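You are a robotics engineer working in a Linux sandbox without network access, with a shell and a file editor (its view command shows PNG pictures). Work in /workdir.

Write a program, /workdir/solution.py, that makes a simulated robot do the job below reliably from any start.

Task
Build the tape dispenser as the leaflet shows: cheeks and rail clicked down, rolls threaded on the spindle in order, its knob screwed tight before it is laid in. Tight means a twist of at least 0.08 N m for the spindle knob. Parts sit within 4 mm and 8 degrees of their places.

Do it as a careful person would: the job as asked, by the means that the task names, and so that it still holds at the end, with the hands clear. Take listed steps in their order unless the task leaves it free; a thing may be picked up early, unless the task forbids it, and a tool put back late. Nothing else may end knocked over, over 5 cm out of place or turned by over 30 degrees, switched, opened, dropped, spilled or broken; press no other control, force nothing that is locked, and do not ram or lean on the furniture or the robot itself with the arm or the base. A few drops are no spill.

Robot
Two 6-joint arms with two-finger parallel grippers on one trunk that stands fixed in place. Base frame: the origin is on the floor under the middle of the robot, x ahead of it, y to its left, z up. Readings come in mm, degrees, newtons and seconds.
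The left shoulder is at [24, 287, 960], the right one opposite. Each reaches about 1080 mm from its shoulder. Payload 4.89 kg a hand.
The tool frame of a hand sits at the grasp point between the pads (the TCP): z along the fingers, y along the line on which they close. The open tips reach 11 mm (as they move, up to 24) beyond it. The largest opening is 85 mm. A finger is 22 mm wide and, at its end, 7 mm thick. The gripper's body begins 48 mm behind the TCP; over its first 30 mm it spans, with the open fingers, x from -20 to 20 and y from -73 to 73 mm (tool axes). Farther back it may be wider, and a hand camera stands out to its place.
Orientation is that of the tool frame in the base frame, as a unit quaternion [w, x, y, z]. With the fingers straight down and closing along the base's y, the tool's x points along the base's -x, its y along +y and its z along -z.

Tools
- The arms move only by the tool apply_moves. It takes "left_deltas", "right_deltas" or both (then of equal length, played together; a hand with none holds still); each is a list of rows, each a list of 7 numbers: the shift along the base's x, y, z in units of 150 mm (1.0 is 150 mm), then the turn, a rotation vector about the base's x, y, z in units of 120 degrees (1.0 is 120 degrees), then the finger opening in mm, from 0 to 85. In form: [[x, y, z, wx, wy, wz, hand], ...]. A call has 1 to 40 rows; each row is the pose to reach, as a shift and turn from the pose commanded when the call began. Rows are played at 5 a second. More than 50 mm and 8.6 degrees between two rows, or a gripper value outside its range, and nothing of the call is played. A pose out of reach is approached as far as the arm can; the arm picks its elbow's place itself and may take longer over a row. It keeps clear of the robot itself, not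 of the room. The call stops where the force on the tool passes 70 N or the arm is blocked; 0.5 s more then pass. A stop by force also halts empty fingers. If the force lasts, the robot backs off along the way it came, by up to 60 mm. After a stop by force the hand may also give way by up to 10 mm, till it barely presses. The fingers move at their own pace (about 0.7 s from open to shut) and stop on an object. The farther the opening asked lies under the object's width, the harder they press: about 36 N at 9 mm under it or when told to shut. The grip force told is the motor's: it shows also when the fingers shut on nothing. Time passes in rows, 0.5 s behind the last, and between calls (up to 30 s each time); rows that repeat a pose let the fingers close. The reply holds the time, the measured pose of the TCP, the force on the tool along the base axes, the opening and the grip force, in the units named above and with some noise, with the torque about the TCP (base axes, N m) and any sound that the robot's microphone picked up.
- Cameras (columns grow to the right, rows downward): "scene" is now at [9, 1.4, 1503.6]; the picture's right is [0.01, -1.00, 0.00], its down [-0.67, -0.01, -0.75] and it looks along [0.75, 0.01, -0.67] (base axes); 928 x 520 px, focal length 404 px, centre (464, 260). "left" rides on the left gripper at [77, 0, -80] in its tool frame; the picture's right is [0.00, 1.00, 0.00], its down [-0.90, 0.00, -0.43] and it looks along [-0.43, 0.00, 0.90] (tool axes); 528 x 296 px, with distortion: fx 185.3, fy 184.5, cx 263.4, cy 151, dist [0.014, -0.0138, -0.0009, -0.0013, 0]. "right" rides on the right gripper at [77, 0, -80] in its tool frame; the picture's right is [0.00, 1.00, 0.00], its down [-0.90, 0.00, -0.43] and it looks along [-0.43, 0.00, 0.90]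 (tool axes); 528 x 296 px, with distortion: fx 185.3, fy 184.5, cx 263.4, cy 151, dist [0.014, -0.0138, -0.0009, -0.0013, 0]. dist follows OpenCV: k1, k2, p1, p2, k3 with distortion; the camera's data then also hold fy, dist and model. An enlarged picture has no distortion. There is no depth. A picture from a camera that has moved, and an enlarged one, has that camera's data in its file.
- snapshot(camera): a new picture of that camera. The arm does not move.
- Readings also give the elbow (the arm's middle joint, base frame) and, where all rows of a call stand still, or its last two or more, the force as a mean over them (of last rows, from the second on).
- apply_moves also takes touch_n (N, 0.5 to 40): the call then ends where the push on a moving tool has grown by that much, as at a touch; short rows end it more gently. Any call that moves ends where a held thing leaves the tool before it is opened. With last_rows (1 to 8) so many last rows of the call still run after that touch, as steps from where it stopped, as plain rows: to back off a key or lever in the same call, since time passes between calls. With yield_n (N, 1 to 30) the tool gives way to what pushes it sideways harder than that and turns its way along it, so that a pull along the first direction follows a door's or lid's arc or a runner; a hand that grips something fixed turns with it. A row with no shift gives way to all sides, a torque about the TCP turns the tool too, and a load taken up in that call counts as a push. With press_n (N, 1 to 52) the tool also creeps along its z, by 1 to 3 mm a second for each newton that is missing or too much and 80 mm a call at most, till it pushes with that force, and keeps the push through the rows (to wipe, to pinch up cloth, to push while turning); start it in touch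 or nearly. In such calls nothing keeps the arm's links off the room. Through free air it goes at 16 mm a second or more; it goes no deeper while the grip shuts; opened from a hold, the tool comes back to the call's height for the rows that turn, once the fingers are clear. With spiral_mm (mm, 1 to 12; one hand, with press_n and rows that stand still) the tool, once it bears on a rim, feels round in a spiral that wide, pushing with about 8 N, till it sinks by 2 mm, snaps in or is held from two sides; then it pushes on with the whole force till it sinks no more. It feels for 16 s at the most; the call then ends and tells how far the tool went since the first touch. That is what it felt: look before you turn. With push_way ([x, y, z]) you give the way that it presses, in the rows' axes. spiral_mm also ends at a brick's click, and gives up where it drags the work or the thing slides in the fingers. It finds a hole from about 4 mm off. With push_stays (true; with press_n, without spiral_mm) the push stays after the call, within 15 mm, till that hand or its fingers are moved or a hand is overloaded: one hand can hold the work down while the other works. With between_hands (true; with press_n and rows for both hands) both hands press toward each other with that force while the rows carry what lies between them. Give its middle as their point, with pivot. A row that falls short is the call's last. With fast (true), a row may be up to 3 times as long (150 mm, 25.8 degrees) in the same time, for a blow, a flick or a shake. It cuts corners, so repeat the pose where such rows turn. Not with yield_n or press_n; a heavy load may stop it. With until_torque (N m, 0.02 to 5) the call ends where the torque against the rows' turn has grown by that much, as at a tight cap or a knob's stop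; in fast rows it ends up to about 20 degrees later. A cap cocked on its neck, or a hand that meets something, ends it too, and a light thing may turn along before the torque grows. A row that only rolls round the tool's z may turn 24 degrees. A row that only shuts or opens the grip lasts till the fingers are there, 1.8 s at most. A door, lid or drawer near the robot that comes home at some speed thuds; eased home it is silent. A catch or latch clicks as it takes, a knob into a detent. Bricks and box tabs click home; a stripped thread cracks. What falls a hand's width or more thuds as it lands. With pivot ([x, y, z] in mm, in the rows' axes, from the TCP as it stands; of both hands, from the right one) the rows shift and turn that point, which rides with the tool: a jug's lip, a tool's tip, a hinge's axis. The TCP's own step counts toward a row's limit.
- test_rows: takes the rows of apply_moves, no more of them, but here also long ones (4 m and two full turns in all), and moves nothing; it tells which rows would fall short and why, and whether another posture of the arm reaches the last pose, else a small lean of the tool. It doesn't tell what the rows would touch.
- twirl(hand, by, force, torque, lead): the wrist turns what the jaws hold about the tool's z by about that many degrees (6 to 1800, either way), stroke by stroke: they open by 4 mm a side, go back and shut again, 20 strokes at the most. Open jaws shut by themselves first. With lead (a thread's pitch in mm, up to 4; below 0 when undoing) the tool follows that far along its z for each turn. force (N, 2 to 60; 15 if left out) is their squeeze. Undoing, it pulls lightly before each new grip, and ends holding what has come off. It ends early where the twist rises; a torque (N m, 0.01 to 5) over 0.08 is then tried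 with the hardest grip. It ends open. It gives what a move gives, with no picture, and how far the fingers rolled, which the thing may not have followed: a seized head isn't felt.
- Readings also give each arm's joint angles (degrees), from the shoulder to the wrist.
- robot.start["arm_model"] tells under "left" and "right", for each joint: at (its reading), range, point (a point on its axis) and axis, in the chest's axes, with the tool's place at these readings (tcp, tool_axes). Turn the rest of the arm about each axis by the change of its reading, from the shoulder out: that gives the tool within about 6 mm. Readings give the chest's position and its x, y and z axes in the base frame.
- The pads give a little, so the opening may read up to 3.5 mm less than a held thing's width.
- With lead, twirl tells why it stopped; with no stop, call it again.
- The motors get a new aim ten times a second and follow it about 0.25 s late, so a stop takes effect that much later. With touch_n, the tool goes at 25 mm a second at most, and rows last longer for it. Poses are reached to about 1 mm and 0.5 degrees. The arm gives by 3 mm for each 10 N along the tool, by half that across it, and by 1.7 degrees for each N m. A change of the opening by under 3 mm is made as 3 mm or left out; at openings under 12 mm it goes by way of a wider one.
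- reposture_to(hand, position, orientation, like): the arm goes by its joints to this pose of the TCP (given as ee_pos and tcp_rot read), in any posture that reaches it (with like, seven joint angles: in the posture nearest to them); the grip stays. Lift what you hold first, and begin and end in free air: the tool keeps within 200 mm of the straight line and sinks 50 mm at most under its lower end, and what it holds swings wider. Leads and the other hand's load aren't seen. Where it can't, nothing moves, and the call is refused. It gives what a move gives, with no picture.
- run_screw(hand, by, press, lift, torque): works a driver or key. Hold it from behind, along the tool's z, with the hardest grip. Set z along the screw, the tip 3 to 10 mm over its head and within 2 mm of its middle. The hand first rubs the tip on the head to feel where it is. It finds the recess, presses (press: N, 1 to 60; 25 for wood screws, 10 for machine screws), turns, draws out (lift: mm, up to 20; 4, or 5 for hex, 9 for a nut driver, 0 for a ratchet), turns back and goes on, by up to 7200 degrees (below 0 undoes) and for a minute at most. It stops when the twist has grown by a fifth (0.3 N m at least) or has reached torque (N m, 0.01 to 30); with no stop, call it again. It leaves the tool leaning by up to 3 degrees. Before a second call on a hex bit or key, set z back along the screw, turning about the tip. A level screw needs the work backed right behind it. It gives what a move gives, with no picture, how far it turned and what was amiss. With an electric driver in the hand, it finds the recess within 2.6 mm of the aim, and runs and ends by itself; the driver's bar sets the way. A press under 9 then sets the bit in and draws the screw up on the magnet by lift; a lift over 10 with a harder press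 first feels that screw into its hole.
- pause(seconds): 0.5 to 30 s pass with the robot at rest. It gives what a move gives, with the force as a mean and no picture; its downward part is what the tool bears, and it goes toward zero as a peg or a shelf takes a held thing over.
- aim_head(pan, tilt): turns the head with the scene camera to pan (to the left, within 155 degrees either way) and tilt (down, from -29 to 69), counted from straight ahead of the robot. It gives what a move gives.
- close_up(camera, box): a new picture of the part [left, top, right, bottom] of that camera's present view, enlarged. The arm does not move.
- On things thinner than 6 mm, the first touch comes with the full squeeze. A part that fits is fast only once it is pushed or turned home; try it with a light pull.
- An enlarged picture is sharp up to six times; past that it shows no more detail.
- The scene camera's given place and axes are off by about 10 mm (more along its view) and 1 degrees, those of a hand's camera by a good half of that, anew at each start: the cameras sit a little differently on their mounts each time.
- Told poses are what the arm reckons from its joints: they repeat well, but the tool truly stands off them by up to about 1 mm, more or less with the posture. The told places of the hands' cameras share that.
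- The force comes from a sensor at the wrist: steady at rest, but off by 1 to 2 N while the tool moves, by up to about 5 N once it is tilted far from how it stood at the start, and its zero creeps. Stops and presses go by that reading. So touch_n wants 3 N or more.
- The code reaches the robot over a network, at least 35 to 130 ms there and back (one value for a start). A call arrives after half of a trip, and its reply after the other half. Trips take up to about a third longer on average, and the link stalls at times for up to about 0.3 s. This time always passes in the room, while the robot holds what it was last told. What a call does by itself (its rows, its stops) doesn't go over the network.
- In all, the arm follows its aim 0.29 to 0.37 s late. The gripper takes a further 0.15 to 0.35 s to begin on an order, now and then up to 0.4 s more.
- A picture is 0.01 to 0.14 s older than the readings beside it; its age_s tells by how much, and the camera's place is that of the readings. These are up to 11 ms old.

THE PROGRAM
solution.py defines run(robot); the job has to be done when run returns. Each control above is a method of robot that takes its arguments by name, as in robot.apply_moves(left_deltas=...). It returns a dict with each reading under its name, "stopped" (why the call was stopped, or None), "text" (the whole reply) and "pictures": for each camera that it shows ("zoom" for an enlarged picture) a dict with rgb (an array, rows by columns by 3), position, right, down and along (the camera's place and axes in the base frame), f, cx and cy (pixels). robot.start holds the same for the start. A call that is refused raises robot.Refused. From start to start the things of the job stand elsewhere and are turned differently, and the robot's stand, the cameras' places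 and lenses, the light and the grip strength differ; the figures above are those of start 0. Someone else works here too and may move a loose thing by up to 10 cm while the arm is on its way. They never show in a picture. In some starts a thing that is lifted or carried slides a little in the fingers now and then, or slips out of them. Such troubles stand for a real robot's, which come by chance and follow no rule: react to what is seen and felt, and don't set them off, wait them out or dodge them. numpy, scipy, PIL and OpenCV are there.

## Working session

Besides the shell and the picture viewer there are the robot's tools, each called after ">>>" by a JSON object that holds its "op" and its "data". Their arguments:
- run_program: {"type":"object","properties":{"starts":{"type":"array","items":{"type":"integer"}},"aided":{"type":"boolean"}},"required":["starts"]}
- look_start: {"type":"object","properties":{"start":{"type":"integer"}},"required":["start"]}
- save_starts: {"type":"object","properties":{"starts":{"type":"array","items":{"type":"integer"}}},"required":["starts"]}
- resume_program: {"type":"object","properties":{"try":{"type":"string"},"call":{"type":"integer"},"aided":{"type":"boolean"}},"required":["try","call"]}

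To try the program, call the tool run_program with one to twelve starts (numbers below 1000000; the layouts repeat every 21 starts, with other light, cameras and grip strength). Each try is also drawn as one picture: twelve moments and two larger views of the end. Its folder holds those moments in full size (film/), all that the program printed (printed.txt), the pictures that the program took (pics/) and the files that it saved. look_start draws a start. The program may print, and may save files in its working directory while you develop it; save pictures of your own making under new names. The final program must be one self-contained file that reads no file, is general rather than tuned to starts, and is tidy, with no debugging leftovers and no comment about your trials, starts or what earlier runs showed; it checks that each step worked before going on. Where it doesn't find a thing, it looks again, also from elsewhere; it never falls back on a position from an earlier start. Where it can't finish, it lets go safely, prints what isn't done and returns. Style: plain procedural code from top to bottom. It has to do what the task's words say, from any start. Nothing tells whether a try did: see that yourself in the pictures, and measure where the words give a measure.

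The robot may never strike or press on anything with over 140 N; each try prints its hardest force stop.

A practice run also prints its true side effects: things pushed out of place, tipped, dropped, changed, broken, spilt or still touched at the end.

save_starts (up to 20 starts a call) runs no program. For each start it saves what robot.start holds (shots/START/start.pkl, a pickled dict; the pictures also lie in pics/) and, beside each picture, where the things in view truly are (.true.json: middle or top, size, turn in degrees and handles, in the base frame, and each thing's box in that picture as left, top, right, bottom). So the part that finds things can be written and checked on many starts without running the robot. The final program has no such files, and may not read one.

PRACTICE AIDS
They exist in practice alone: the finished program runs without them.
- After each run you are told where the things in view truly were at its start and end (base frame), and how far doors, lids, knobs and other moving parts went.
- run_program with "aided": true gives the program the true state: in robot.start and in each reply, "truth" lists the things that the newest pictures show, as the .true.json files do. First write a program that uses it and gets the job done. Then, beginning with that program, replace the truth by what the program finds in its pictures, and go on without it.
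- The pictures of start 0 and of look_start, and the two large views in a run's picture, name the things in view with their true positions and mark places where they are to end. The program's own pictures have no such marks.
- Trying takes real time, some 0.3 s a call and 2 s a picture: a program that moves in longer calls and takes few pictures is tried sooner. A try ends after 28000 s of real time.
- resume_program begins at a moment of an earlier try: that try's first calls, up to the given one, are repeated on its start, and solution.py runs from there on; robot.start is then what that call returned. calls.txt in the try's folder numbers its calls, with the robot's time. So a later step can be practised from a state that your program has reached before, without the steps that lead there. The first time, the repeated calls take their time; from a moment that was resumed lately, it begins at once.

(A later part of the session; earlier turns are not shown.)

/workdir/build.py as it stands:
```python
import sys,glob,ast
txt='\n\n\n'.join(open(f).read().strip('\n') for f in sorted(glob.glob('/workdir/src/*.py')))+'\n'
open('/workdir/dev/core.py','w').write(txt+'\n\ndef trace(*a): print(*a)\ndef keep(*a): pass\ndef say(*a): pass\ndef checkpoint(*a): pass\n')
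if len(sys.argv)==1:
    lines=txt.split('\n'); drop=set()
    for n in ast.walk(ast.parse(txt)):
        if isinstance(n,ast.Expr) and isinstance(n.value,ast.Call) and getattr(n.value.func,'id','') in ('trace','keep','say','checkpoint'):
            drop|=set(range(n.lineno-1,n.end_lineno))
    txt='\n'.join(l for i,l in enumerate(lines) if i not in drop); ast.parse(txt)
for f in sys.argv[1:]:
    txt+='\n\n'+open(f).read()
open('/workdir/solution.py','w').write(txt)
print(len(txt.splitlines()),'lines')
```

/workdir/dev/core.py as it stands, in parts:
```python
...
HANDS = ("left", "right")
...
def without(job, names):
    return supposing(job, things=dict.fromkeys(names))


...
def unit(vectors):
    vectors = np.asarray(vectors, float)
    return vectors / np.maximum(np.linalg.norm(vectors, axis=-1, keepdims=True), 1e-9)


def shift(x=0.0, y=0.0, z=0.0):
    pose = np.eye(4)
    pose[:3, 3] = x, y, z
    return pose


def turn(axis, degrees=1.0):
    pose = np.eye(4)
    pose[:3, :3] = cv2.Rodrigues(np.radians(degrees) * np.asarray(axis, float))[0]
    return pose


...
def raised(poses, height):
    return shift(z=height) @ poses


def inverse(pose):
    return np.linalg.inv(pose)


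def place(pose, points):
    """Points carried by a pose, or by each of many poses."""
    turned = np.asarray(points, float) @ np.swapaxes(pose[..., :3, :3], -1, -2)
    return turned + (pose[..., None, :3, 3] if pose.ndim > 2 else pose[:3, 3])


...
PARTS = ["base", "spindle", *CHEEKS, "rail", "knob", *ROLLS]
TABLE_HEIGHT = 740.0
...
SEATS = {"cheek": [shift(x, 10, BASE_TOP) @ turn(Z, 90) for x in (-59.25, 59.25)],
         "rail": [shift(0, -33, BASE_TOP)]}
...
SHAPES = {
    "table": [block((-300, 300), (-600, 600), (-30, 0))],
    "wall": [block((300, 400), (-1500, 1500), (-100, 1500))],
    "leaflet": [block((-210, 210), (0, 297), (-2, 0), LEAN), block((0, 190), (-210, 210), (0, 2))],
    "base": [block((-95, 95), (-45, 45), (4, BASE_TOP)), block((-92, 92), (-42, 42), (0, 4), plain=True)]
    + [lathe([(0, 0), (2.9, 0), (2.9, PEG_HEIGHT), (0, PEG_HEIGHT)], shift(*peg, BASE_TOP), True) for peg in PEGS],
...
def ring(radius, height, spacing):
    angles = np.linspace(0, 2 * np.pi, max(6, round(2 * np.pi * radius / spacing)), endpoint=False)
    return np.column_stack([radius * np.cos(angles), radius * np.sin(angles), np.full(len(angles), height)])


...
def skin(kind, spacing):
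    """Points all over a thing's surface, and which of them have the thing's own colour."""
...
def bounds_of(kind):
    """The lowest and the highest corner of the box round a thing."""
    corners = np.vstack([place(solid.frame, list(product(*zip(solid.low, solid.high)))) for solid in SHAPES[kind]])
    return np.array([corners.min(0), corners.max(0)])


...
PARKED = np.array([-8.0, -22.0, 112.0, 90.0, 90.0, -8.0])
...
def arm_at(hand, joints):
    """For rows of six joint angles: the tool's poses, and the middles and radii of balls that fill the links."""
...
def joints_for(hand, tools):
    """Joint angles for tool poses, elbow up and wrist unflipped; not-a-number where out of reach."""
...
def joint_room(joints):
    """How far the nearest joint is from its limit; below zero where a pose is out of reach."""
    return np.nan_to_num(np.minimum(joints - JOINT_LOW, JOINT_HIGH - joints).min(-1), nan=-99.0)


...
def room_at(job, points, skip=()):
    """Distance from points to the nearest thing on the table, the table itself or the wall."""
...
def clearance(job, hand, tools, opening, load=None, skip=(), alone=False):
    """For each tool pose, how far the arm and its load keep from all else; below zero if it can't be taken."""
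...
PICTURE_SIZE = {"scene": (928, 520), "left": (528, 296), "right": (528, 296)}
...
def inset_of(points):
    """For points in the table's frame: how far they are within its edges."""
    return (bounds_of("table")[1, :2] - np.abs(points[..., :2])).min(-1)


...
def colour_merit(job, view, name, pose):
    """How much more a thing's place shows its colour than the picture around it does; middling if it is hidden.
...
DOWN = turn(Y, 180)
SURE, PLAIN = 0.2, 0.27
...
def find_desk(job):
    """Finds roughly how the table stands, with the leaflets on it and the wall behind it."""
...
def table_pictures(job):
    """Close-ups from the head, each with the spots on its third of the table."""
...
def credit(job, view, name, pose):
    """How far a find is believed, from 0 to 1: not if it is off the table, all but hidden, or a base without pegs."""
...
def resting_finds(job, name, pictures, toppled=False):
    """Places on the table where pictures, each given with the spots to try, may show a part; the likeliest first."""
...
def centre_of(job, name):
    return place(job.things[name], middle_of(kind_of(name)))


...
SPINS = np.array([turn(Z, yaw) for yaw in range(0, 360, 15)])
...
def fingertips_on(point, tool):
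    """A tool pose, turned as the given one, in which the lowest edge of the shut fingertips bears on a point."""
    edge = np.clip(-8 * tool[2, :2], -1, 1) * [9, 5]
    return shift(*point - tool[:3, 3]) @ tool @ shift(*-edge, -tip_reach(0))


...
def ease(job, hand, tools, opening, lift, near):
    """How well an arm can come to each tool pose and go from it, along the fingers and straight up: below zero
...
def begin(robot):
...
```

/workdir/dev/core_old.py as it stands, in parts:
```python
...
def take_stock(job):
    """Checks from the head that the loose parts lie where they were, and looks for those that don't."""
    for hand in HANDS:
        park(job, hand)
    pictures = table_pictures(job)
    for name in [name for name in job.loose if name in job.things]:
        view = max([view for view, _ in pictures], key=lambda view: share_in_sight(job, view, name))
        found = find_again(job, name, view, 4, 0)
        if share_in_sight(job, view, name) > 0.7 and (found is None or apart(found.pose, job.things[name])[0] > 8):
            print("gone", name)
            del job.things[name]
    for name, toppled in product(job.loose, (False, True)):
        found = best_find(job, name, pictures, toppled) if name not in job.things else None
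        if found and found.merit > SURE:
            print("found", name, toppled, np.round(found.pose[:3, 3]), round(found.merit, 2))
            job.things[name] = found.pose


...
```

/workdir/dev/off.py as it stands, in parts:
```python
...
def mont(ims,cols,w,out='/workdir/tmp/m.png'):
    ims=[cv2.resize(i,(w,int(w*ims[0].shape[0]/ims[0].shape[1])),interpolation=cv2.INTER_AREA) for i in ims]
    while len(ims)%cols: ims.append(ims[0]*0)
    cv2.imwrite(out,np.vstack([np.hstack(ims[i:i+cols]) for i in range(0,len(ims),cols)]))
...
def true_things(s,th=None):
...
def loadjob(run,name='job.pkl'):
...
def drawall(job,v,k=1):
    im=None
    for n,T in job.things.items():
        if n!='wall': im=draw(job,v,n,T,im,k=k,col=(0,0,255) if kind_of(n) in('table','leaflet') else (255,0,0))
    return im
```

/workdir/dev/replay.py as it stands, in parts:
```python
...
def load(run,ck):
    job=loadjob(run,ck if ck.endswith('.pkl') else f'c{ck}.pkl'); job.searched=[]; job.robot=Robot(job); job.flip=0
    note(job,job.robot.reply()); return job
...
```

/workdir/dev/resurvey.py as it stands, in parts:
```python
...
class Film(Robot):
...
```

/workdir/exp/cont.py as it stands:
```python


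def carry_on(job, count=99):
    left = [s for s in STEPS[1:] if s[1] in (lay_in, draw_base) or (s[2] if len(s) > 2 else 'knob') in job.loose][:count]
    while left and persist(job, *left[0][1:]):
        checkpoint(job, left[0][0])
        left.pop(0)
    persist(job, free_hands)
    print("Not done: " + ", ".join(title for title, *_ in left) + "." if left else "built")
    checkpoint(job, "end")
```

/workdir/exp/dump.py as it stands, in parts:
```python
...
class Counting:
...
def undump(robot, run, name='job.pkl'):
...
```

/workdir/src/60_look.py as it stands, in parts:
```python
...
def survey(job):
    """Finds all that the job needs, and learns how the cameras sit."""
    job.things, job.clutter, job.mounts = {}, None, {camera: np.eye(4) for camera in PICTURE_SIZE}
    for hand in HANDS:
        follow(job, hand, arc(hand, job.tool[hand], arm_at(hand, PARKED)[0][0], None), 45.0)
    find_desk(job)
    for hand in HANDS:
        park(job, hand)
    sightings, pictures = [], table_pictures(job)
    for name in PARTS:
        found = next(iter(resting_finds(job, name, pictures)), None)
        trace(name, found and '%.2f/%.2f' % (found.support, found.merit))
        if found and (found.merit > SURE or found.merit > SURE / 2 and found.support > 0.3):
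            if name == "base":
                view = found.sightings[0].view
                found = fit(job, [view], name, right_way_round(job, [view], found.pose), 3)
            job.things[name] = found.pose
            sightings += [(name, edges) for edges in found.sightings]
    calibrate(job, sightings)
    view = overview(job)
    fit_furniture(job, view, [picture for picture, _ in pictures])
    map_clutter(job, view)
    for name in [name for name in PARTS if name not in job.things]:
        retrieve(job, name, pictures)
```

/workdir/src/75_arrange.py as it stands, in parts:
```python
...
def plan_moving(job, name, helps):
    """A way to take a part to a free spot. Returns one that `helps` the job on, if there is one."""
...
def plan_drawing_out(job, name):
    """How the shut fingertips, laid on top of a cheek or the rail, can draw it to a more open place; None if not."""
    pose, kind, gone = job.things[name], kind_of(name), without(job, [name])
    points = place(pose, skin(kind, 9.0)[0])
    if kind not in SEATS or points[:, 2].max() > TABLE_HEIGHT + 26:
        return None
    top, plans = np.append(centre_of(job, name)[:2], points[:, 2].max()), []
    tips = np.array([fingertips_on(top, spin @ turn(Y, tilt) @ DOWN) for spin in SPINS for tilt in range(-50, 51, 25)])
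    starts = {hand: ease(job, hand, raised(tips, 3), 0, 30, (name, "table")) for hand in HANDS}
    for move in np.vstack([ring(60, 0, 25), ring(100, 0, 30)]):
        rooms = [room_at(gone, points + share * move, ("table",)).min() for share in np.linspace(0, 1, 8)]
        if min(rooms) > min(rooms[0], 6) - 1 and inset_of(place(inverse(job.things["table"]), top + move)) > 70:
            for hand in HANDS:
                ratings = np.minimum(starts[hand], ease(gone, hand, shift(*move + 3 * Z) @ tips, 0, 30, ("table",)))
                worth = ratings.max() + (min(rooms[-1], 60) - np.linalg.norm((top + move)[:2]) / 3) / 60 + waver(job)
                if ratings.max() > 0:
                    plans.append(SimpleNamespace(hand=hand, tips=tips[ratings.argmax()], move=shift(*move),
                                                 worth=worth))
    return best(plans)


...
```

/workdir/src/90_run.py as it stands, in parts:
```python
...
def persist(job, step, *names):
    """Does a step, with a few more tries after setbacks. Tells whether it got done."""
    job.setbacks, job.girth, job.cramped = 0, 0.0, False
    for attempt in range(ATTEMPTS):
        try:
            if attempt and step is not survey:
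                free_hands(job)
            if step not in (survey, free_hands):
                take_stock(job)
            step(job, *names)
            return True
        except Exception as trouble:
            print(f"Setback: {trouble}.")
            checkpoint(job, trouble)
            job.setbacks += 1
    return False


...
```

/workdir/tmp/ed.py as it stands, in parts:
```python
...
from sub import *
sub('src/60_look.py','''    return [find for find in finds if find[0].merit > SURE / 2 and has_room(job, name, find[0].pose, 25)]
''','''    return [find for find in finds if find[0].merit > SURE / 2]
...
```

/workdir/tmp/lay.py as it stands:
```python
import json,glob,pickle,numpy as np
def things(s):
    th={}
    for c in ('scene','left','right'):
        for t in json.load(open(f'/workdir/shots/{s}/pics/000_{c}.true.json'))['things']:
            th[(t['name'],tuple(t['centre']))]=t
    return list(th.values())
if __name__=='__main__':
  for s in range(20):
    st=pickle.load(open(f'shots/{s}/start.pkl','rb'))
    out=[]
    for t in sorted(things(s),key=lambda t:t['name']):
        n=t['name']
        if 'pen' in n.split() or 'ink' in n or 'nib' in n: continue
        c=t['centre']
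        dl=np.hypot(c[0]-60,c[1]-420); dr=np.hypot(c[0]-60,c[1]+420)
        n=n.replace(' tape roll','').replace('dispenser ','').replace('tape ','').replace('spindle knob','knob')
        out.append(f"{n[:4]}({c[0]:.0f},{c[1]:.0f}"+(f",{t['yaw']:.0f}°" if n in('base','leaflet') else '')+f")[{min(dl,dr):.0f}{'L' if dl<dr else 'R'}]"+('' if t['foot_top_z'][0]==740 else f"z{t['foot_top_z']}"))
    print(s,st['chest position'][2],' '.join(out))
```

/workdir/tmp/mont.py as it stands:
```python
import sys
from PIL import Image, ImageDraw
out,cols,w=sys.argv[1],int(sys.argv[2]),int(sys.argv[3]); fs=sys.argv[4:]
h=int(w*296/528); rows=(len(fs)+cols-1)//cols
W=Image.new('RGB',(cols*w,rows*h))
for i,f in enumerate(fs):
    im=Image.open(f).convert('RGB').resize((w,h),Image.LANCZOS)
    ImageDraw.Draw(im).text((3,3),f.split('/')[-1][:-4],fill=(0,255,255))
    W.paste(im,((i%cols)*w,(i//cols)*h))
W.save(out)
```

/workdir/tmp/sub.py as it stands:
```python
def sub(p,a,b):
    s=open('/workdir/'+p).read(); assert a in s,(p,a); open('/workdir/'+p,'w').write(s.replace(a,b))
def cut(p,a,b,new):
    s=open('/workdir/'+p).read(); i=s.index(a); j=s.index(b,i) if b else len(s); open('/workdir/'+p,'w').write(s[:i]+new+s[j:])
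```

```bash
cd /workdir && cat > tmp/s1.py <<'EOF'
"""first stage of the survey on the saved pictures of runs"""
import sys; sys.path.insert(0,'/workdir/dev')
from resurvey import *
core.trace=lambda *a: None
def truth(s):
    s%=21
    if s==20: return None
    return true_things(s)
def err(name,pose,T):
    names=[n for n in T if n.startswith('cheek')] if name.startswith('cheek') else [name]
    return min([np.linalg.norm((mid(name,pose)-mid(name,T[n]))[:2]) for n in names if n in T] or [-1])
def first(run):
    r=Film(run); job=begin(r); r.job=job
    job.things, job.clutter, job.mounts = {}, None, {camera: np.eye(4) for camera in PICTURE_SIZE}
    find_desk(job)
    for h in HANDS: job.tool[h]=arm_at(h,PARKED)[0][0]
    return job, table_pictures(job)
if __name__=='__main__':
  for run in sys.argv[1:]:
    T=truth(int(run.split('start')[1]))
    if T is None: continue
    job,pictures=first(run); out=[]
    for name in PARTS:
        found = next(iter(resting_finds(job, name, pictures)), None)
        ok=found and (found.merit > SURE or found.merit > SURE / 2 and found.support > 0.3)
        if ok: job.things[name]=found.pose
        e=err(name,found.pose,T) if found else 0
        if not found: out.append(f'{name} none')
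        elif e>35 or found.merit<PLAIN: out.append(f"{name} {'took' if ok else 'left'} {'FALSE' if e>35 else 'true'} {found.support:.2f}/{found.merit:.2f}")
    print(run,'; '.join(out),flush=True)
EOF
R=$(for d in runs/0[3-5]*; do [ -f $d/pics/004_scene.png -a -f $d/pics/007_zoom.png ] && basename $d; done); echo $R | wc -w
export OMP_NUM_THREADS=1 OPENBLAS_NUM_THREADS=1; time python tmp/s1.py 049_start505 050_start505 051_start505; echo $R > tmp/runs.txt
```

```text
75
049_start505 base left true 0.30/0.19; rail took FALSE 0.37/0.13; knob took true 0.37/0.27; roll pink took FALSE 0.32/0.26
050_start505 base left true 0.29/0.17; rail took FALSE 0.37/0.13; knob took true 0.37/0.27; roll pink took FALSE 0.32/0.26
051_start505 base took true 0.30/0.19; rail took FALSE 0.33/0.12; knob took true 0.37/0.27; roll pink took FALSE 0.32/0.26
real	1m55.675s
user	2m0.:00s
sys	0m3.181s
```

```bash
cd /workdir && sed -i "s/{found.support:.2f}\/{found.merit:.2f}\")/{found.support:.2f}\/{found.merit:.2f} e{e:.0f}\")/; s/e>35/e>45/g" tmp/s1.py && export OMP_NUM_THREADS=1 OPENBLAS_NUM_THREADS=1 && python - <<'EOF'
R=open('/workdir/tmp/runs.txt').read().split(); seen={}
for r in R: seen[r.split('start')[1]]=r
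R=sorted(seen.values()); print(len(R))
open('/workdir/tmp/ra.txt','w').write(' '.join(R[::2])); open('/workdir/tmp/rb.txt','w').write(' '.join(R[1::2]))
EOF
(python tmp/s1.py $(cat tmp/ra.txt) > tmp/a.txt 2>&1 &  python tmp/s1.py $(cat tmp/rb.txt) > tmp/b.txt 2>&1; wait); cat tmp/a.txt tmp/b.txt | cut -c1-220
```

```text
55
Still running in the background as job /tmp/bash_jobs.1000/7de6e258d5e3 (pid 8335).
```

```bash
cd /workdir && cat tmp/a.txt tmp/b.txt | sort | sed -e 's/_start/s/' | cut -c1-220
```

```text
031s4 cheek two took true 0.42/0.25 e12; roll pink took true 0.31/0.25 e22
032s1 base left true 0.39/0.09 e39
032s12 
032s17 knob left FALSE 0.28/0.11 e861
032s2 base took true 0.41/0.26 e19; roll pink took true 0.28/0.22 e21; roll yellow took true 0.31/0.25 e17
033s10 
033s11 base took true 0.34/0.22 e19; roll pink took true 0.31/0.19 e13
033s3 roll pink took true 0.40/0.27 e24
033s5 roll pink took true 0.32/0.16 e9
033s9 base took FALSE 0.36/0.27 e50; spindle took FALSE 0.47/0.36 e48; cheek one took FALSE 0.59/0.51 e46; cheek two took FALSE 0.54/0.48 e46; rail took FALSE 0.57/0.51 e49; roll pink took FALSE 0.37/0.29 e45; roll orang
034s0 
034s13 roll teal took true 0.34/0.27 e32
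034s6 cheek two took true 0.53/0.26 e15; roll pink took true 0.38/0.22 e14
034s7 roll pink took true 0.31/0.25 e9; roll yellow took true 0.35/0.27 e11
034s8 roll pink took true 0.39/0.19 e6
036s23 base took true 0.33/0.25 e20
036s32 
036s35 roll pink took true 0.27/0.23 e6
036s36 base took true 0.39/0.26 e26; roll pink took true 0.31/0.25 e25
036s39 roll pink took true 0.39/0.24 e21; roll yellow took true 0.38/0.17 e20
037s106 
037s117 roll pink took true 0.30/0.24 e29
037s122 knob left FALSE 0.26/0.11 e530; roll pink took true 0.33/0.21 e20
037s124 base took true 0.37/0.24 e24; roll pink took true 0.29/0.25 e14; roll teal took true 0.35/0.24 e20
037s37 roll pink took true 0.37/0.24 e23
039s109 cheek two took true 0.38/0.23 e32; knob took true 0.36/0.25 e34
039s203 roll pink took true 0.32/0.25 e18
039s215 roll pink took true 0.32/0.22 e15
039s228 
039s233 roll pink took true 0.33/0.23 e19
039s240 roll pink took true 0.24/0.21 e20
040s301 roll pink left true 0.24/0.20 e29; roll yellow took true 0.31/0.26 e38
040s302 roll pink took true 0.37/0.17 e6
040s304 
040s305 roll pink took true 0.36/0.22 e28
040s307 
040s309 
045s401 roll pink took true 0.38/0.25 e23
045s403 
045s408 base left true 0.29/0.14 e36
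045s410 base took true 0.39/0.26 e28; roll pink took true 0.27/0.23 e22
045s415 
046s420 roll pink took true 0.34/0.25 e7
046s423 roll pink took true 0.47/0.27 e12; roll teal left true 0.48/0.00 e6
046s433 cheek one took true 0.51/0.24 e14; cheek two took FALSE 0.43/0.13 e414; roll orange took FALSE 0.31/0.14 e975
046s438 roll pink took true 0.39/0.21 e6; roll yellow took true 0.41/0.19 e9
047s426 roll pink took true 0.33/0.12 e31; roll orange took true 0.34/0.26 e23; roll yellow took true 0.34/0.24 e26; roll teal took true 0.33/0.22 e29
047s439 base took true 0.34/0.22 e26; roll pink took true 0.30/0.24 e22; roll teal took true 0.33/0.18 e26
049s509 base took true 0.39/0.27 e16
049s511 roll pink took true 0.36/0.25 e4
049s512 roll pink took true 0.35/0.19 e26
049s514 roll pink took true 0.37/0.25 e16
049s516 roll pink took true 0.31/0.25 e26
051s505 base took true 0.30/0.19 e29; rail took FALSE 0.33/0.12 e463; knob took true 0.37/0.27 e30; roll pink took true 0.32/0.26 e45
```

```bash
cd /workdir && cat > tmp/s2.py <<'EOF'
from s1 import *
job,pictures=first('049_start505'); T=truth(505)
for name in PARTS[:5]:
    finds=resting_finds(job,name,pictures)
    print(name,[(np.round(mid(name,f.pose)[:2]).tolist(),round(f.support,2),round(f.merit,2)) for f in finds[:5]])
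    if name!='base': job.things[name]=finds[0].pose
    else:
        f=finds[0]; v=f.sightings[0].view; print(colour_merit(job,v,name,f.pose),credit(job,v,name,f.pose)); base=f.pose
job.things['base']=base
mont([drawall(job,v,2) for v,_ in pictures[:2]],2,800)
EOF
cd tmp && python s2.py
```

```text
base [([775.0, -79.0], np.float64(0.3), np.float64(0.19)), ([775.0, -76.0], np.float64(0.28), np.float64(0.15)), ([761.0, -82.0], np.float64(0.23), np.float64(0.06)), ([761.0, -82.0], np.float64(0.22), np.float64(0.05)), ([700.0, 275.0], np.float64(0.38), np.float64(0.05))]
0.6420966993059432 1.0
spindle [([644.0, 134.0], np.float64(0.42), np.float64(0.28)), ([667.0, 139.0], np.float64(0.34), np.float64(0.16)), ([623.0, 130.0], np.float64(0.22), np.float64(0.11)), ([629.0, 810.0], np.float64(0.27), np.float64(0.1)), ([617.0, 795.0], np.float64(0.24), np.float64(0.07))]
cheek one [([785.0, 135.0], np.float64(0.44), np.float64(0.34)), ([888.0, 29.0], np.float64(0.46), np.float64(0.33)), ([887.0, 28.0], np.float64(0.32), np.float64(0.21)), ([885.0, 31.0], np.float64(0.22), np.float64(0.14)), ([697.0, 631.0], np.float64(0.27), np.float64(0.1))]
cheek two [([888.0, 29.0], np.float64(0.46), np.float64(0.33)), ([887.0, 28.0], np.float64(0.32), np.float64(0.21)), ([885.0, 31.0], np.float64(0.22), np.float64(0.14)), ([697.0, 631.0], np.float64(0.27), np.float64(0.1)), ([1174.0, -355.0], np.float64(0.2), np.float64(0.09))]
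rail [([701.0, -86.0], np.float64(0.37), np.float64(0.13)), ([677.0, 592.0], np.float64(0.33), np.float64(0.12)), ([1037.0, -88.0], 0.0, np.float64(0.0)), ([1044.0, -60.0], 0.0, np.float64(0.0)), ([1054.0, -268.0], 0.0, np.float64(0.0))]
```

View /workdir/tmp/m.png

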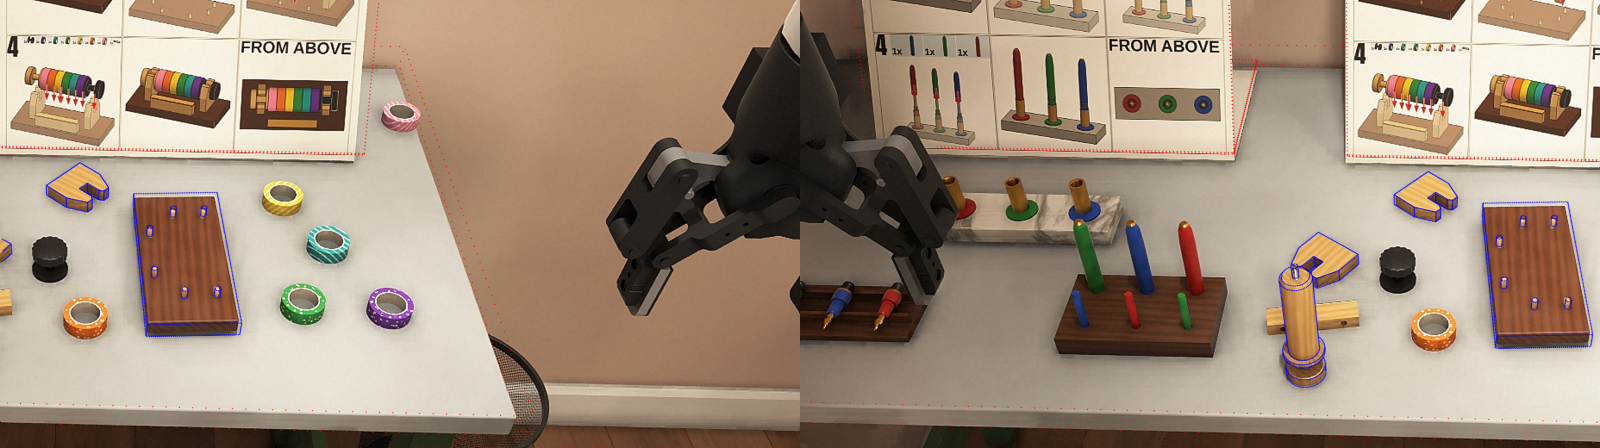

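```bash
cd /workdir && cat > tmp/s3.py <<'EOF'
import sys; sys.path.insert(0,'/workdir/dev')
from off import *
job=loadjob('051_start505','s193.pkl'); name='roll pink'
job.setbacks=0
print(np.round(job.things[name],1), job.things['table'][:3,3], [ (s.low,s.high) for s in SHAPES['roll']], vars(SHAPES['roll'][0]).keys())
c=centre_of(job,name)
for extra in (0,10,20):
 for r in (0,16):
  top=np.append(c[:2]+[extra-r,0],c[2]+7.5)
  for hand in ['right']:
    tl=[(yaw,tilt) for yaw in range(0,360,5) for tilt in range(-80,81,5)]
    tips=np.array([fingertips_on(top,turn(Z,yaw)@turn(Y,tilt)@DOWN) for yaw,tilt in tl])
    jr=joint_room(joints_for(hand,raised(tips,3)))
    e=ease(job,hand,raised(tips,3),0,30,(name,'table'))
    i=np.argsort(-e)[:4]
    print(extra,r,(jr>0).sum(),(e>0).sum(),[(tl[k],round(e[k],2)) for k in i])
EOF
python tmp/s3.py; sed -n 1,200p src/40_motion.py
```

```text
[[ 1.0000e+00 -0.0000e+00  0.0000e+00  1.1545e+03]
 [ 0.0000e+00  1.0000e+00  0.0000e+00 -3.5360e+02]
 [ 0.0000e+00  0.0000e+00  1.0000e+00  7.4000e+02]
 [ 0.0000e+00  0.0000e+00  0.0000e+00  1.0000e+00]] [916.23281734 210.39288858 740.        ] [(array([-16.2, -16.2,   0. ]), array([16.2, 16.2, 15. ])), (array([-22., -22.,   0.]), array([22., 22., 15.]))] dict_keys(['outline', 'round', 'frame', 'plain', 'low', 'high'])
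0 0 0 0 [((0, -80), np.float64(-4.95)), ((0, -75), np.float64(-4.95)), ((0, -70), np.float64(-4.95)), ((0, -65), np.float64(-4.95))]
0 16 12 3 [((10, -55), np.float64(0.1)), ((195, 60), np.float64(0.08)), ((5, -55), np.float64(0.05)), ((190, 55), np.float64(-0.0))]
10 0 0 0 [((0, -80), np.float64(-4.95)), ((0, -75), np.float64(-4.95)), ((0, -70), np.float64(-4.95)), ((0, -65), np.float64(-4.95))]
10 16 0 0 [((185, 60), np.float64(-0.55)), ((5, -60), np.float64(-0.55)), ((355, 5), np.float64(-4.95)), ((355, 10), np.float64(-4.95))]
20 0 0 0 [((0, -80), np.float64(-4.95)), ((0, -75), np.float64(-4.95)), ((0, -70), np.float64(-4.95)), ((0, -65), np.float64(-4.95))]
20 16 0 0 [((0, -80), np.float64(-4.95)), ((0, -75), np.float64(-4.95)), ((0, -70), np.float64(-4.95)), ((0, -65), np.float64(-4.95))]
# ---------------------------------------------------------------- moving

def note(job, reply):
    """Keeps a reply's readings, and counts the clicks that are heard."""
    job.reply = reply
    job.clicks += any(sound in str(reply.get("heard")) for sound in ("snap", "click"))
    for hand in HANDS:
        w, x, y, z = reply[hand + "_tcp_rot"]
        job.tool[hand] = shift(*reply[hand + "_ee_pos"])
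        job.tool[hand][:3, :3] = Rotation.from_quat([x, y, z, w]).as_matrix()
        job.opening[hand] = float(np.clip(reply[hand + "_finger_gap"], 0, 85))
    return reply


def send(job, hand, tools, **options):
    """Plays tool poses as the rows of one call."""
    moves, spins = step_between(job.tool[hand], np.reshape(tools, (-1, 4, 4)))
    rows = np.column_stack([moves / 150, spins / 120, np.full(len(moves), job.asked[hand])])
    return note(job, job.robot.apply_moves(**{hand + "_deltas": rows.tolist()}, **options))


def paced(path, pace):
    """Poses along a path, at most `pace` mm from each other, closer together at both ends."""
    distances, angles = apart(path[:-1], path[1:])
    spent = np.append(0, np.cumsum(np.maximum(distances / pace, angles / min(7.5, pace / 3)) + 1e-6))
    slow = min(2.0, spent[-1] / 2)
    times = np.linspace(0, spent[-1] + 2 * slow, int(spent[-1] + 2 * slow) + 2)[1:]
    eased = np.interp(times, [0, slow, 2 * slow, times[-1] - 2 * slow + 1e-9, times[-1] - slow, times[-1]],
                      [0, slow / 4, slow, spent[-1] - slow, spent[-1] - slow / 4, spent[-1]])
    poses = []
    for position in np.interp(eased, spent, np.arange(len(path))):
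        index = min(int(position), len(path) - 2)
        move, spin = step_between(path[index], path[index + 1])
        pose = turn(spin, position - index) @ path[index]
        pose[:3, 3] = path[index, :3, 3] + (position - index) * move
        poses.append(pose)
    return np.array(poses)


def follow(job, hand, path, pace=40.0, **options):
    """Moves along a path and checks that the tool got there. If the arm was held up, it keeps farther off next time."""
    poses = paced(path, pace)
    for batch in np.array_split(poses, len(poses) // 39 + 1):
        stopped = send(job, hand, [*batch, batch[-1]], **options)["stopped"]
        if stopped:
            job.girth += 8 * ("blocked" in stopped)
            raise Setback(f"the {hand} arm was stopped: {stopped}")
    distance, angle = apart(job.tool[hand], path[-1])
    if distance > 6 or angle > 4:
        job.girth += 8
        raise Setback(f"the {hand} arm fell short by {distance:.0f} mm and {angle:.0f} degrees")


def glide(job, hand, goal, pace=15.0):
    follow(job, hand, straight(job.tool[hand], goal), pace)


def set_fingers(job, hand, opening):
    job.asked[hand] = float(np.clip(opening, 0, 85))
    return send(job, hand, [job.tool[hand]] * 2)


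def arc(hand, start, end, height):
    """A way that turns the wrist as its joints would, while the tool rises to a height and goes straight across."""
    first, last = joints_for(hand, np.array([start, end]))
    length = np.linalg.norm(end[:3, 3] - start[:3, 3])
    shares = np.linspace(0, 1, int(max(length / 14, np.abs(last - first).max() / 3)) + 2)[:, None]
    across = arm_at(hand, first + shares * (last - first))[0]
    if height is not None:
        across[:, :3, 3] = start[:3, 3] + shares * (end[:3, 3] - start[:3, 3])
        across[:, 2, 3] = np.maximum(across[:, 2, 3], height)
    return np.concatenate([straight(start, across[0], 10), across[1:-1], straight(across[-1], end, 10)])


def passable(job, hand, path, margin, rise=0.15):
    """Whether a path keeps a margin from everything; near its ends it may keep as little as they do."""
    joints = joints_for(hand, path)
    if joint_room(joints).min() < -3 or np.abs(np.diff(joints, axis=0)).max() > 20:
        return False
    clear = clearance(job, hand, path, job.opening[hand], job.load[hand])
    gone = np.append(0, np.cumsum(apart(path[:-1], path[1:])[0]))
    wanted = np.minimum(clear[0] + rise * gone, clear[-1] + rise * (gone[-1] - gone)) - 1.5
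    return bool(np.all(clear >= np.minimum(wanted, margin)))


def find_way(job, hand, goal):
    """A free path for the tool. A load is carried as low as it can be."""
    start, heights = job.tool[hand], [TABLE_HEIGHT + rise for rise in (0, 60, 90, 120, 160, 200, 250, 320)]
    ways = heights + [None] if job.load[hand] else [None] + heights
    direct = [arc(hand, start, goal, height) for height in ways]
    for path in direct:
        if passable(job, hand, path, 14):
            return path
    chance = np.random.default_rng(0)
    halfway = joints_for(hand, np.array([start, goal])).mean(0)
    stops = arm_at(hand, halfway + chance.normal(0, [14, 14, 18, 30, 25, 50], (400, 6)))[0]
    stops = stops[(stops[:, 2, 2] < UPWARD) & (clearance(job, hand, stops, job.opening[hand], job.load[hand]) > 25)]
    detours = apart(start, stops)[0] + apart(goal, stops)[0]
    for stop in stops[np.argsort(detours)][:80:2]:
        for height in (None, TABLE_HEIGHT + 120):
            path = np.concatenate([arc(hand, start, stop, height), arc(hand, stop, goal, height)])
            if passable(job, hand, path, 10):
                return path
    for path in direct:
        if passable(job, hand, path, 6, 0.03):
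            return path
    raise Setback(f"no free way for the {hand} arm")


def travel(job, hand, goal):
    follow(job, hand, find_way(job, hand, goal), 30.0 if job.load[hand] else 45.0)


def park(job, hand):
    """Takes an arm out of the head camera's way, swung outward where there is room for that."""
    goal, wide = arm_at(hand, [PARKED, PARKED + [-28, 8, -6, 2, 0, -28]])[0]
    if clearance(job, hand, wide, 85)[0] > 95:
        goal = wide
    if apart(job.tool[hand], goal)[0] > 10:
        travel(job, hand, goal)
```

```bash
cd /workdir && cat > tmp/p1.py <<'EOF'
from sub import *
sub('src/75_arrange.py','''    """How the shut fingertips, laid on top of a cheek or the rail, can draw it to a more open place; None if not."""
''','''    """How the shut fingertips, laid on top of a cheek or the rail, can draw it to a more open place; None if not.
    As a last resort they also draw a roll, by the near side of its rim."""
''')
sub('src/75_arrange.py','''    if kind not in SEATS or points[:, 2].max() > TABLE_HEIGHT + 26:
        return None
    top, plans = np.append(centre_of(job, name)[:2], points[:, 2].max()), []
    tips = np.array([fingertips_on(top, spin @ turn(Y, tilt) @ DOWN) for spin in SPINS for tilt in range(-50, 51, 25)])
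''','''    if not (kind in SEATS or kind == "roll" and job.cramped) or points[:, 2].max() > TABLE_HEIGHT + 26:
        return None
    top, plans = np.append(centre_of(job, name)[:2], points[:, 2].max()), []
    if kind == "roll":
        top -= 19 * unit(top * [1, 1, 0])
    tips = np.array([fingertips_on(top, spin @ turn(Y, tilt) @ DOWN)
                     for spin, tilt in product(SPINS, (-58, -45, -25, 0, 25, 45, 58))])
''')
sub('src/60_look.py','''        if found and (found.merit > SURE or found.merit > SURE / 2 and found.support > 0.3):
''','''        if found and found.merit > SURE:
''')
sub('src/90_run.py','''    """Does a step, with a few more tries after setbacks. Tells whether it got done."""
''','''    """Does a step, with a few more tries after setbacks. Tells whether it got done.
    Before the third try its part is looked for anew, lest something else was taken for it."""
''')
sub('src/90_run.py','''            if step not in (survey, free_hands):
''','''            if attempt == 2:
                job.last_seen.update({name: centre_of(job, name) for name in names if name in job.things})
            if step not in (survey, free_hands):
''')
EOF
cd tmp && python p1.py && cd .. && cat > exp/e.py <<'EOF'
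def run(robot):
    job = undump(Counting(robot), '051_start505', 's193.pkl')
    carry_on(job, 2)
EOF
python build.py exp/dump.py exp/cont.py exp/e.py && cat > tmp/s3.py <<'EOF'
import sys; sys.path.insert(0,'/workdir/dev')
from off import *
job=loadjob('051_start505','s193.pkl'); name='roll pink'
job.setbacks=0; job.cramped=True; P=job.things[name].copy()
for dx in (-40,-30,-20,-10,0,3,6):
    job.things[name]=shift(dx)@P
    t=time.time(); p=plan_drawing_out(job,name); t=time.time()-t
    print(dx, p and (p.hand,np.round(p.move[:2,3]),np.round(p.tips[:3,2],2),round(p.worth,2)), round(t,1), bool(plan_moving(job,name,lambda j:True)))
EOF
python tmp/s3.py
```

```text
2519 lines
-40 ('right', array([-49.,  35.]), array([ 0.73,  0.42, -0.53]), np.float64(-5.45)) 0.8 True
-30 ('right', array([-49.,  35.]), array([ 0.73,  0.42, -0.53]), np.float64(-5.65)) 0.7 False
-20 ('right', array([-49.,  35.]), array([ 0.73,  0.42, -0.53]), np.float64(-5.85)) 0.7 False
-10 None 0.6 False
0 None 0.6 False
3 None 0.6 False
6 None 0.6 False
```

```bash
cd /workdir && cat > tmp/s3.py <<'EOF'
import sys; sys.path.insert(0,'/workdir/dev')
from off import *
job=loadjob('051_start505','s193.pkl'); name='roll pink'
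job.setbacks=0; job.cramped=True; P=job.things[name].copy()
for dx in (-10,0):
    job.things[name]=shift(dx)@P
    top=np.append(centre_of(job,name)[:2],755.); top-=19*unit(top*[1,1,0])
    tl=list(product(range(0,360,15),(-58,-45,45,58)))
    tips=np.array([fingertips_on(top,turn(Z,yaw)@turn(Y,tilt)@DOWN) for yaw,tilt in tl])
    e=ease(job,'right',raised(tips,3),0,30,(name,'table'))
    for k in np.flatnonzero(joint_room(joints_for('right',raised(tips,3)))>0):
        t=raised(tips[k],3)
        print(dx,tl[k],round(e[k],2),np.round(joints_for('right',t)),clearance(job,'right',t,0,None,(name,'table'),True),clearance(job,'right',t,0,None,(),True))
    gone=without(job,[name]); points=place(job.things[name],skin('roll',9.)[0])
    for move in np.vstack([ring(60, 0, 25), ring(100, 0, 30)]):
        if move[0]<-45: print(np.round(move[:2]),round(min([room_at(gone, points + share * move, ("table",)).min() for share in np.linspace(0, 1, 8)])),round(inset_of(place(inverse(job.things["table"]), top + move))),round(np.minimum(e,ease(gone,'right',shift(*move + 3 * Z) @ tips, 0, 30, ("table",))).max(),2))
print(job.things['table'],bounds_of('table'))
EOF
python tmp/s3.py; python - <<'EOF'
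import pickle
s=pickle.load(open('/workdir/shots/1/start.pkl','rb')); print(s['arm_model']['right'])
EOF
```

```text
-10 (0, -58) -0.38 [[ -4.  88.  26. 171.  86.  -2.]] [7.31377929] [-0.21807948]
-10 (0, -45) -0.58 [[ -4.  88.  15. 148.  87.  -3.]] [10.6892977] [3.03553391]
-10 (15, -58) -0.72 [[ -8.  88.  25. 169.  71. -13.]] [12.19828898] [-0.21807948]
-10 (195, 58) 0.14 [[ -8.  88.  25. 169.  71. 167.]] [12.19828898] [2.62678957]
-10 (345, -58) -1.16 [[ -0.  92.  16. 165. 102.   8.]] [-9.92509312] [-9.92509312]
[-49.  35.] 6 76 -0.06
[-59.  12.] 23 53 0.13
[-59. -12.] 23 28 0.14
[-49. -35.] 23 5 0.14
[-50.  87.] 6 127 -0.03
[-73.  68.] 6 109 -0.48
[-90.  43.] 6 84 -0.1
[-99.  15.] 23 56 0.13
[-99. -15.] 23 26 0.14
[-90. -43.] 23 -2 0.14
[-73. -68.] 23 -27 0.14
[-50. -87.] 23 -46 0.14
0 (0, -58) -0.55 [[ -4.  91.  18. 167.  86.  -2.]] [13.18326807] [-0.21807948]
0 (15, -58) -0.72 [[ -8.  91.  17. 164.  71. -13.]] [17.79423952] [-0.21807948]
0 (195, 58) 0.13 [[ -8.  91.  17. 164.  71. 167.]] [17.79423952] [2.62678957]
[-49.  35.] 6 76 -0.45
[-59.  12.] 13 53 0.12
[-59. -12.] 13 28 0.13
[-49. -35.] 13 5 0.13
[-50.  87.] 6 127 -0.03
[-73.  68.] 6 109 -0.49
[-90.  43.] 6 84 -0.4
[-99.  15.] 13 56 0.13
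[-99. -15.] 13 26 0.13
[-90. -43.] 13 -3 0.13
[-73. -68.] 13 -27 0.13
[-50. -87.] 13 -46 0.13
[[ 9.99982007e-01 -5.99872824e-03  0.00000000e+00  9.16232817e+02]
 [ 5.99872824e-03  9.99982007e-01  0.00000000e+00  2.10392889e+02]
 [ 0.00000000e+00  0.00000000e+00  1.00000000e+00  7.40000000e+02]
 [ 0.00000000e+00  0.00000000e+00  0.00000000e+00  1.00000000e+00]] [[-300. -600.  -30.]
 [ 300.  600.    0.]]
{'at': [-2.25, 1.2, 0.0, 108.52, 109.73, 90.02, -2.28], 'range': [[-170.0, 170.0], [-95.0, 112.0], [0.0, 0.0], [2.0, 164.0], [-66.0, 273.0], [-170.0, 170.0], [-175.0, 175.0]], 'point': [[60.0, -420.0, 0.0], [65.4, -282.1, 0.0], [65.4, -282.1, 0.0], [69.1, -413.4, 424.9], [437.9, -427.8, 292.7], [442.9, -300.9, 292.7], [542.8, -304.9, 192.7]], 'axis': [[0.0, 0.0, 1.0], [0.0392, 0.9992, 0.0], [0.0, 0.0, 0.0], [0.0392, 0.9992, 0.0], [-0.0392, -0.9992, 0.0], [-0.9992, 0.0392, -0.0003], [0.0003, -0.0004, -1.0]], 'slides': [False, False, False, False, False, False, False], 'tcp': [542.9, -304.9, 50.6], 'tool_axes': [[-1.0, -0.0005, -0.0003], [-0.0005, 1.0, -0.0004], [0.0003, -0.0004, -1.0]]}
```

```bash
cd /workdir && cat > tmp/p1.py <<'EOF'
from sub import *
sub('src/75_arrange.py','''        if min(rooms) > min(rooms[0], 6) - 1 and inset_of(place(inverse(job.things["table"]), top + move)) > 70:
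''','''        before, after = inset_of(place(inverse(job.things["table"]), [top, top + move]))
        if min(rooms) > min(rooms[0], 6) - 1 and after > min(before + 5, 70):
''')
EOF
cd tmp && python p1.py && cd .. && python build.py exp/dump.py exp/cont.py exp/e.py && cat > tmp/s3.py <<'EOF'
import sys; sys.path.insert(0,'/workdir/dev')
from off import *
job=loadjob('051_start505','s193.pkl'); name='roll pink'
job.setbacks=0; job.cramped=True; P=job.things[name].copy()
for dx in (-30,-20,-10,0,3,6):
    job.things[name]=shift(dx)@P
    p=plan_drawing_out(job,name)
    print(dx, p and (p.hand,np.round(p.move[:2,3]),np.round(p.tips[:3,2],2),round(p.worth,2)))
EOF
python tmp/s3.py
```

```text
2520 lines
-30 ('right', array([-99.,  15.]), array([ 0.73,  0.42, -0.53]), np.float64(-4.76))
-20 ('right', array([-99.,  15.]), array([ 0.73,  0.42, -0.53]), np.float64(-5.13))
-10 ('right', array([-99.,  15.]), array([ 0.82,  0.22, -0.53]), np.float64(-5.45))
0 ('right', array([-99.,  15.]), array([ 0.82,  0.22, -0.53]), np.float64(-5.51))
3 ('right', array([-99.,  15.]), array([ 0.82,  0.22, -0.53]), np.float64(-5.65))
6 None
```

>>> {"op": "resume_program", "data": {"try": "051_start505", "call": 193}}

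```text
start 505: the program ran to its end; ended at 732 s after 64 calls; force stops 0; side effects: none; picture: runs/052_start505/film.png
truly, at the start (base frame, mm): dispenser base middle [803.0, -89.0, 755.0], turned -177.0 degrees; tape spindle middle [669.0, 133.0, 809.0], turned 91.0 degrees; pink tape roll middle [1075.0, -372.0, 747.0], turned 62.0 degrees; orange tape roll middle [722.0, 12.0, 747.0], turned 148.0 degrees; yellow tape roll middle [913.0, -207.0, 747.0], turned 4.0 degrees; green tape roll middle [748.0, -208.0, 747.0], turned -80.0 degrees; teal tape roll middle [838.0, -247.0, 747.0], turned -91.0 degrees; purple tape roll middle [745.0, -295.0, 747.0], turned -4.0 degrees; dispenser cheek middle [815.0, 131.0, 747.0], turned 132.0 degrees; dispenser cheek middle [922.0, 21.0, 747.0], turned -141.0 degrees; tape rail middle [735.0, 132.0, 747.0], turned 100.0 degrees; spindle knob middle [797.0, 51.0, 756.0], turned 112.0 degrees; red pen barrel middle [755.0, 250.0, 805.0], turned 180.0 degrees; blue pen barrel middle [755.0, 300.0, 805.0], turned 180.0 degrees; green pen barrel middle [755.0, 350.0, 805.0], turned 180.0 degrees; green ink cartridge middle [705.0, 250.0, 775.0], turned 180.0 degrees
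truly, at the end (base frame, mm): dispenser base middle [792.0, -88.0, 755.0], turned -178.0 degrees; tape spindle middle [669.0, 133.0, 809.0], turned 91.0 degrees; pink tape roll middle [1159.0, -353.0, 747.0], turned 65.0 degrees; orange tape roll middle [722.0, 12.0, 747.0], turned 148.0 degrees; yellow tape roll middle [913.0, -207.0, 747.0], turned 4.0 degrees; green tape roll middle [748.0, -208.0, 747.0], turned -80.0 degrees; teal tape roll middle [838.0, -247.0, 747.0], turned -91.0 degrees; purple tape roll middle [745.0, -295.0, 747.0], turned -4.0 degrees; dispenser cheek middle [851.0, -96.0, 787.0], turned 2.0 degrees; dispenser cheek middle [733.0, -100.0, 787.0], turned 2.0 degrees; tape rail middle [791.0, -55.0, 773.0], turned -178.0 degrees; spindle knob middle [797.0, 51.0, 756.0], turned 112.0 degrees; blue ink cartridge middle [705.0, 350.0, 775.0], turned 180.0 degrees
Setback: the right arm fell short by 15 mm and 0 degrees.
Setback: the right arm was stopped: stopped in row 19 (right hand): the arm was blocked; the commanded pose is now the measured one.
Setback: there is no way to handle the roll pink.
Setback: there is no way to handle the roll pink.
Setback: there is no way to handle the roll pink.
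Not done: thread roll pink on.
```

```bash
cd /workdir && grep -v " again \| candidate " runs/052_start505/trace.txt | cut -c1-260; ls runs/052_start505/fit*; cat runs/052_start505/calls.txt | sed -n 194,215p | tr '\n' ';'
```

```text
199 look base [ 0.3 -0.7] [0.67 0.8 ]
199 comfort 1.0
199 ===== have the base within reach robot time 553.1 cpu 5
202 move: draw out roll pink right [-99.  15.] [ 0.82  0.22 -0.53]
205 look roll pink [ 0.1 -0.2] [0.69 0.8 ]
209 Setback the right arm fell short by 15 mm and 0 degrees < thread_roll arrange move_aside draw_out follow
215 move: draw out roll pink right [-99.  15.] [ 0.82  0.22 -0.53]
217 look roll pink [ 1.8 -0.8] [0.69 0.8 ]
221 Setback the right arm was stopped: stopped in row 19 (right hand): the arm was blocked; the commanded pose is now the measured one < thread_roll arrange move_aside draw_out follow
238 found roll pink [1159. -354.  739.] 0.52
242 look roll pink [-0.8 -0.3] [0.73 0.8 ]
242 Setback there is no way to handle the roll pink < thread_roll arrange move_aside arrange
249 look roll pink [-0.6  0.7] [0.18 0.8 ]
249 Setback there is no way to handle the roll pink < thread_roll arrange move_aside arrange
256 look roll pink [ 0.3 -0.1] [0.49 0.8 ]
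256 Setback there is no way to handle the roll pink < thread_roll arrange move_aside arrange
257 ===== end robot time 732.5 cpu 47
runs/052_start505/fit_0199.jpg
runs/052_start505/fit_0205.jpg
runs/052_start505/fit_0217.jpg
runs/052_start505/fit_0231.jpg
runs/052_start505/fit_0232.jpg
runs/052_start505/fit_0236.jpg
runs/052_start505/fit_0237.jpg
runs/052_start505/fit_0242.jpg
runs/052_start505/fit_0249.jpg
runs/052_start505/fit_0256.jpg
194 542.8 s close_up;195 542.9 s close_up;196 543.0 s close_up;197 549.6 s apply_moves;198 549.7 s close_up;199 553.1 s apply_moves;200 553.9 s close_up;201 554.0 s close_up;202 554.1 s close_up;203 559.3 s apply_moves;204 565.9 s apply_moves;205 565.9 s close_up;206 570.5 s apply_moves;207 571.5 s pause;208 573.4 s apply_moves;209 579.4 s apply_moves;210 581.4 s pause;211 584.9 s apply_moves;212 591.5 s apply_moves;213 591.5 s close_up;214 591.6 s close_up;215 591.7 s close_up;
```

```bash
cd /workdir && ls runs/052_start505/film | tr '\n' ' '; R=runs/052_start505; python tmp/mont.py tmp/m.png 3 520 $R/fit_0205.jpg $R/fit_0217.jpg $(ls $R/film/* | sed -n 1,12p | tail -10 | head -4); python - <<'EOF'
import sys; sys.path.insert(0,'/workdir/dev')
from off import *
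for n in ('s209.pkl','s221.pkl'):
    j=loadjob('052_start505',n); print(np.round(j.tool['right'],2), j.opening, np.round(joints_for('right',j.tool['right'])))
    for k,v in j.extra.items():
        if k in('stopped',): print(v)
EOF
```

```text
00_0s.png 01_56s.png 02_83s.png 03_100s.png 04_166s.png 05_214s.png 06_270s.png 07_345s.png 08_429s.png 09_515s.png 10_642s.png 11_732s.png [[ 5.1000e-01  2.6000e-01  8.2000e-01  1.0229e+03]
 [ 1.3000e-01 -9.7000e-01  2.2000e-01 -3.3760e+02]
 [ 8.5000e-01 -0.0000e+00 -5.2000e-01  7.6100e+02]
 [ 0.0000e+00  0.0000e+00  0.0000e+00  1.0000e+00]] {'left': 0.0, 'right': 0.0} [[ -8.  75.  58. 189.  71. 168.]]
[[ 5.0000e-01  2.5000e-01  8.3000e-01  1.0535e+03]
 [ 1.3000e-01 -9.7000e-01  2.2000e-01 -3.4320e+02]
 [ 8.6000e-01  0.0000e+00 -5.1000e-01  7.6150e+02]
 [ 0.0000e+00  0.0000e+00  0.0000e+00  1.0000e+00]] {'left': 0.0, 'right': 0.0} [[ -8.  79.  49. 185.  71. 168.]]
stopped in row 19 (right hand): the arm was blocked; the commanded pose is now the measured one
```

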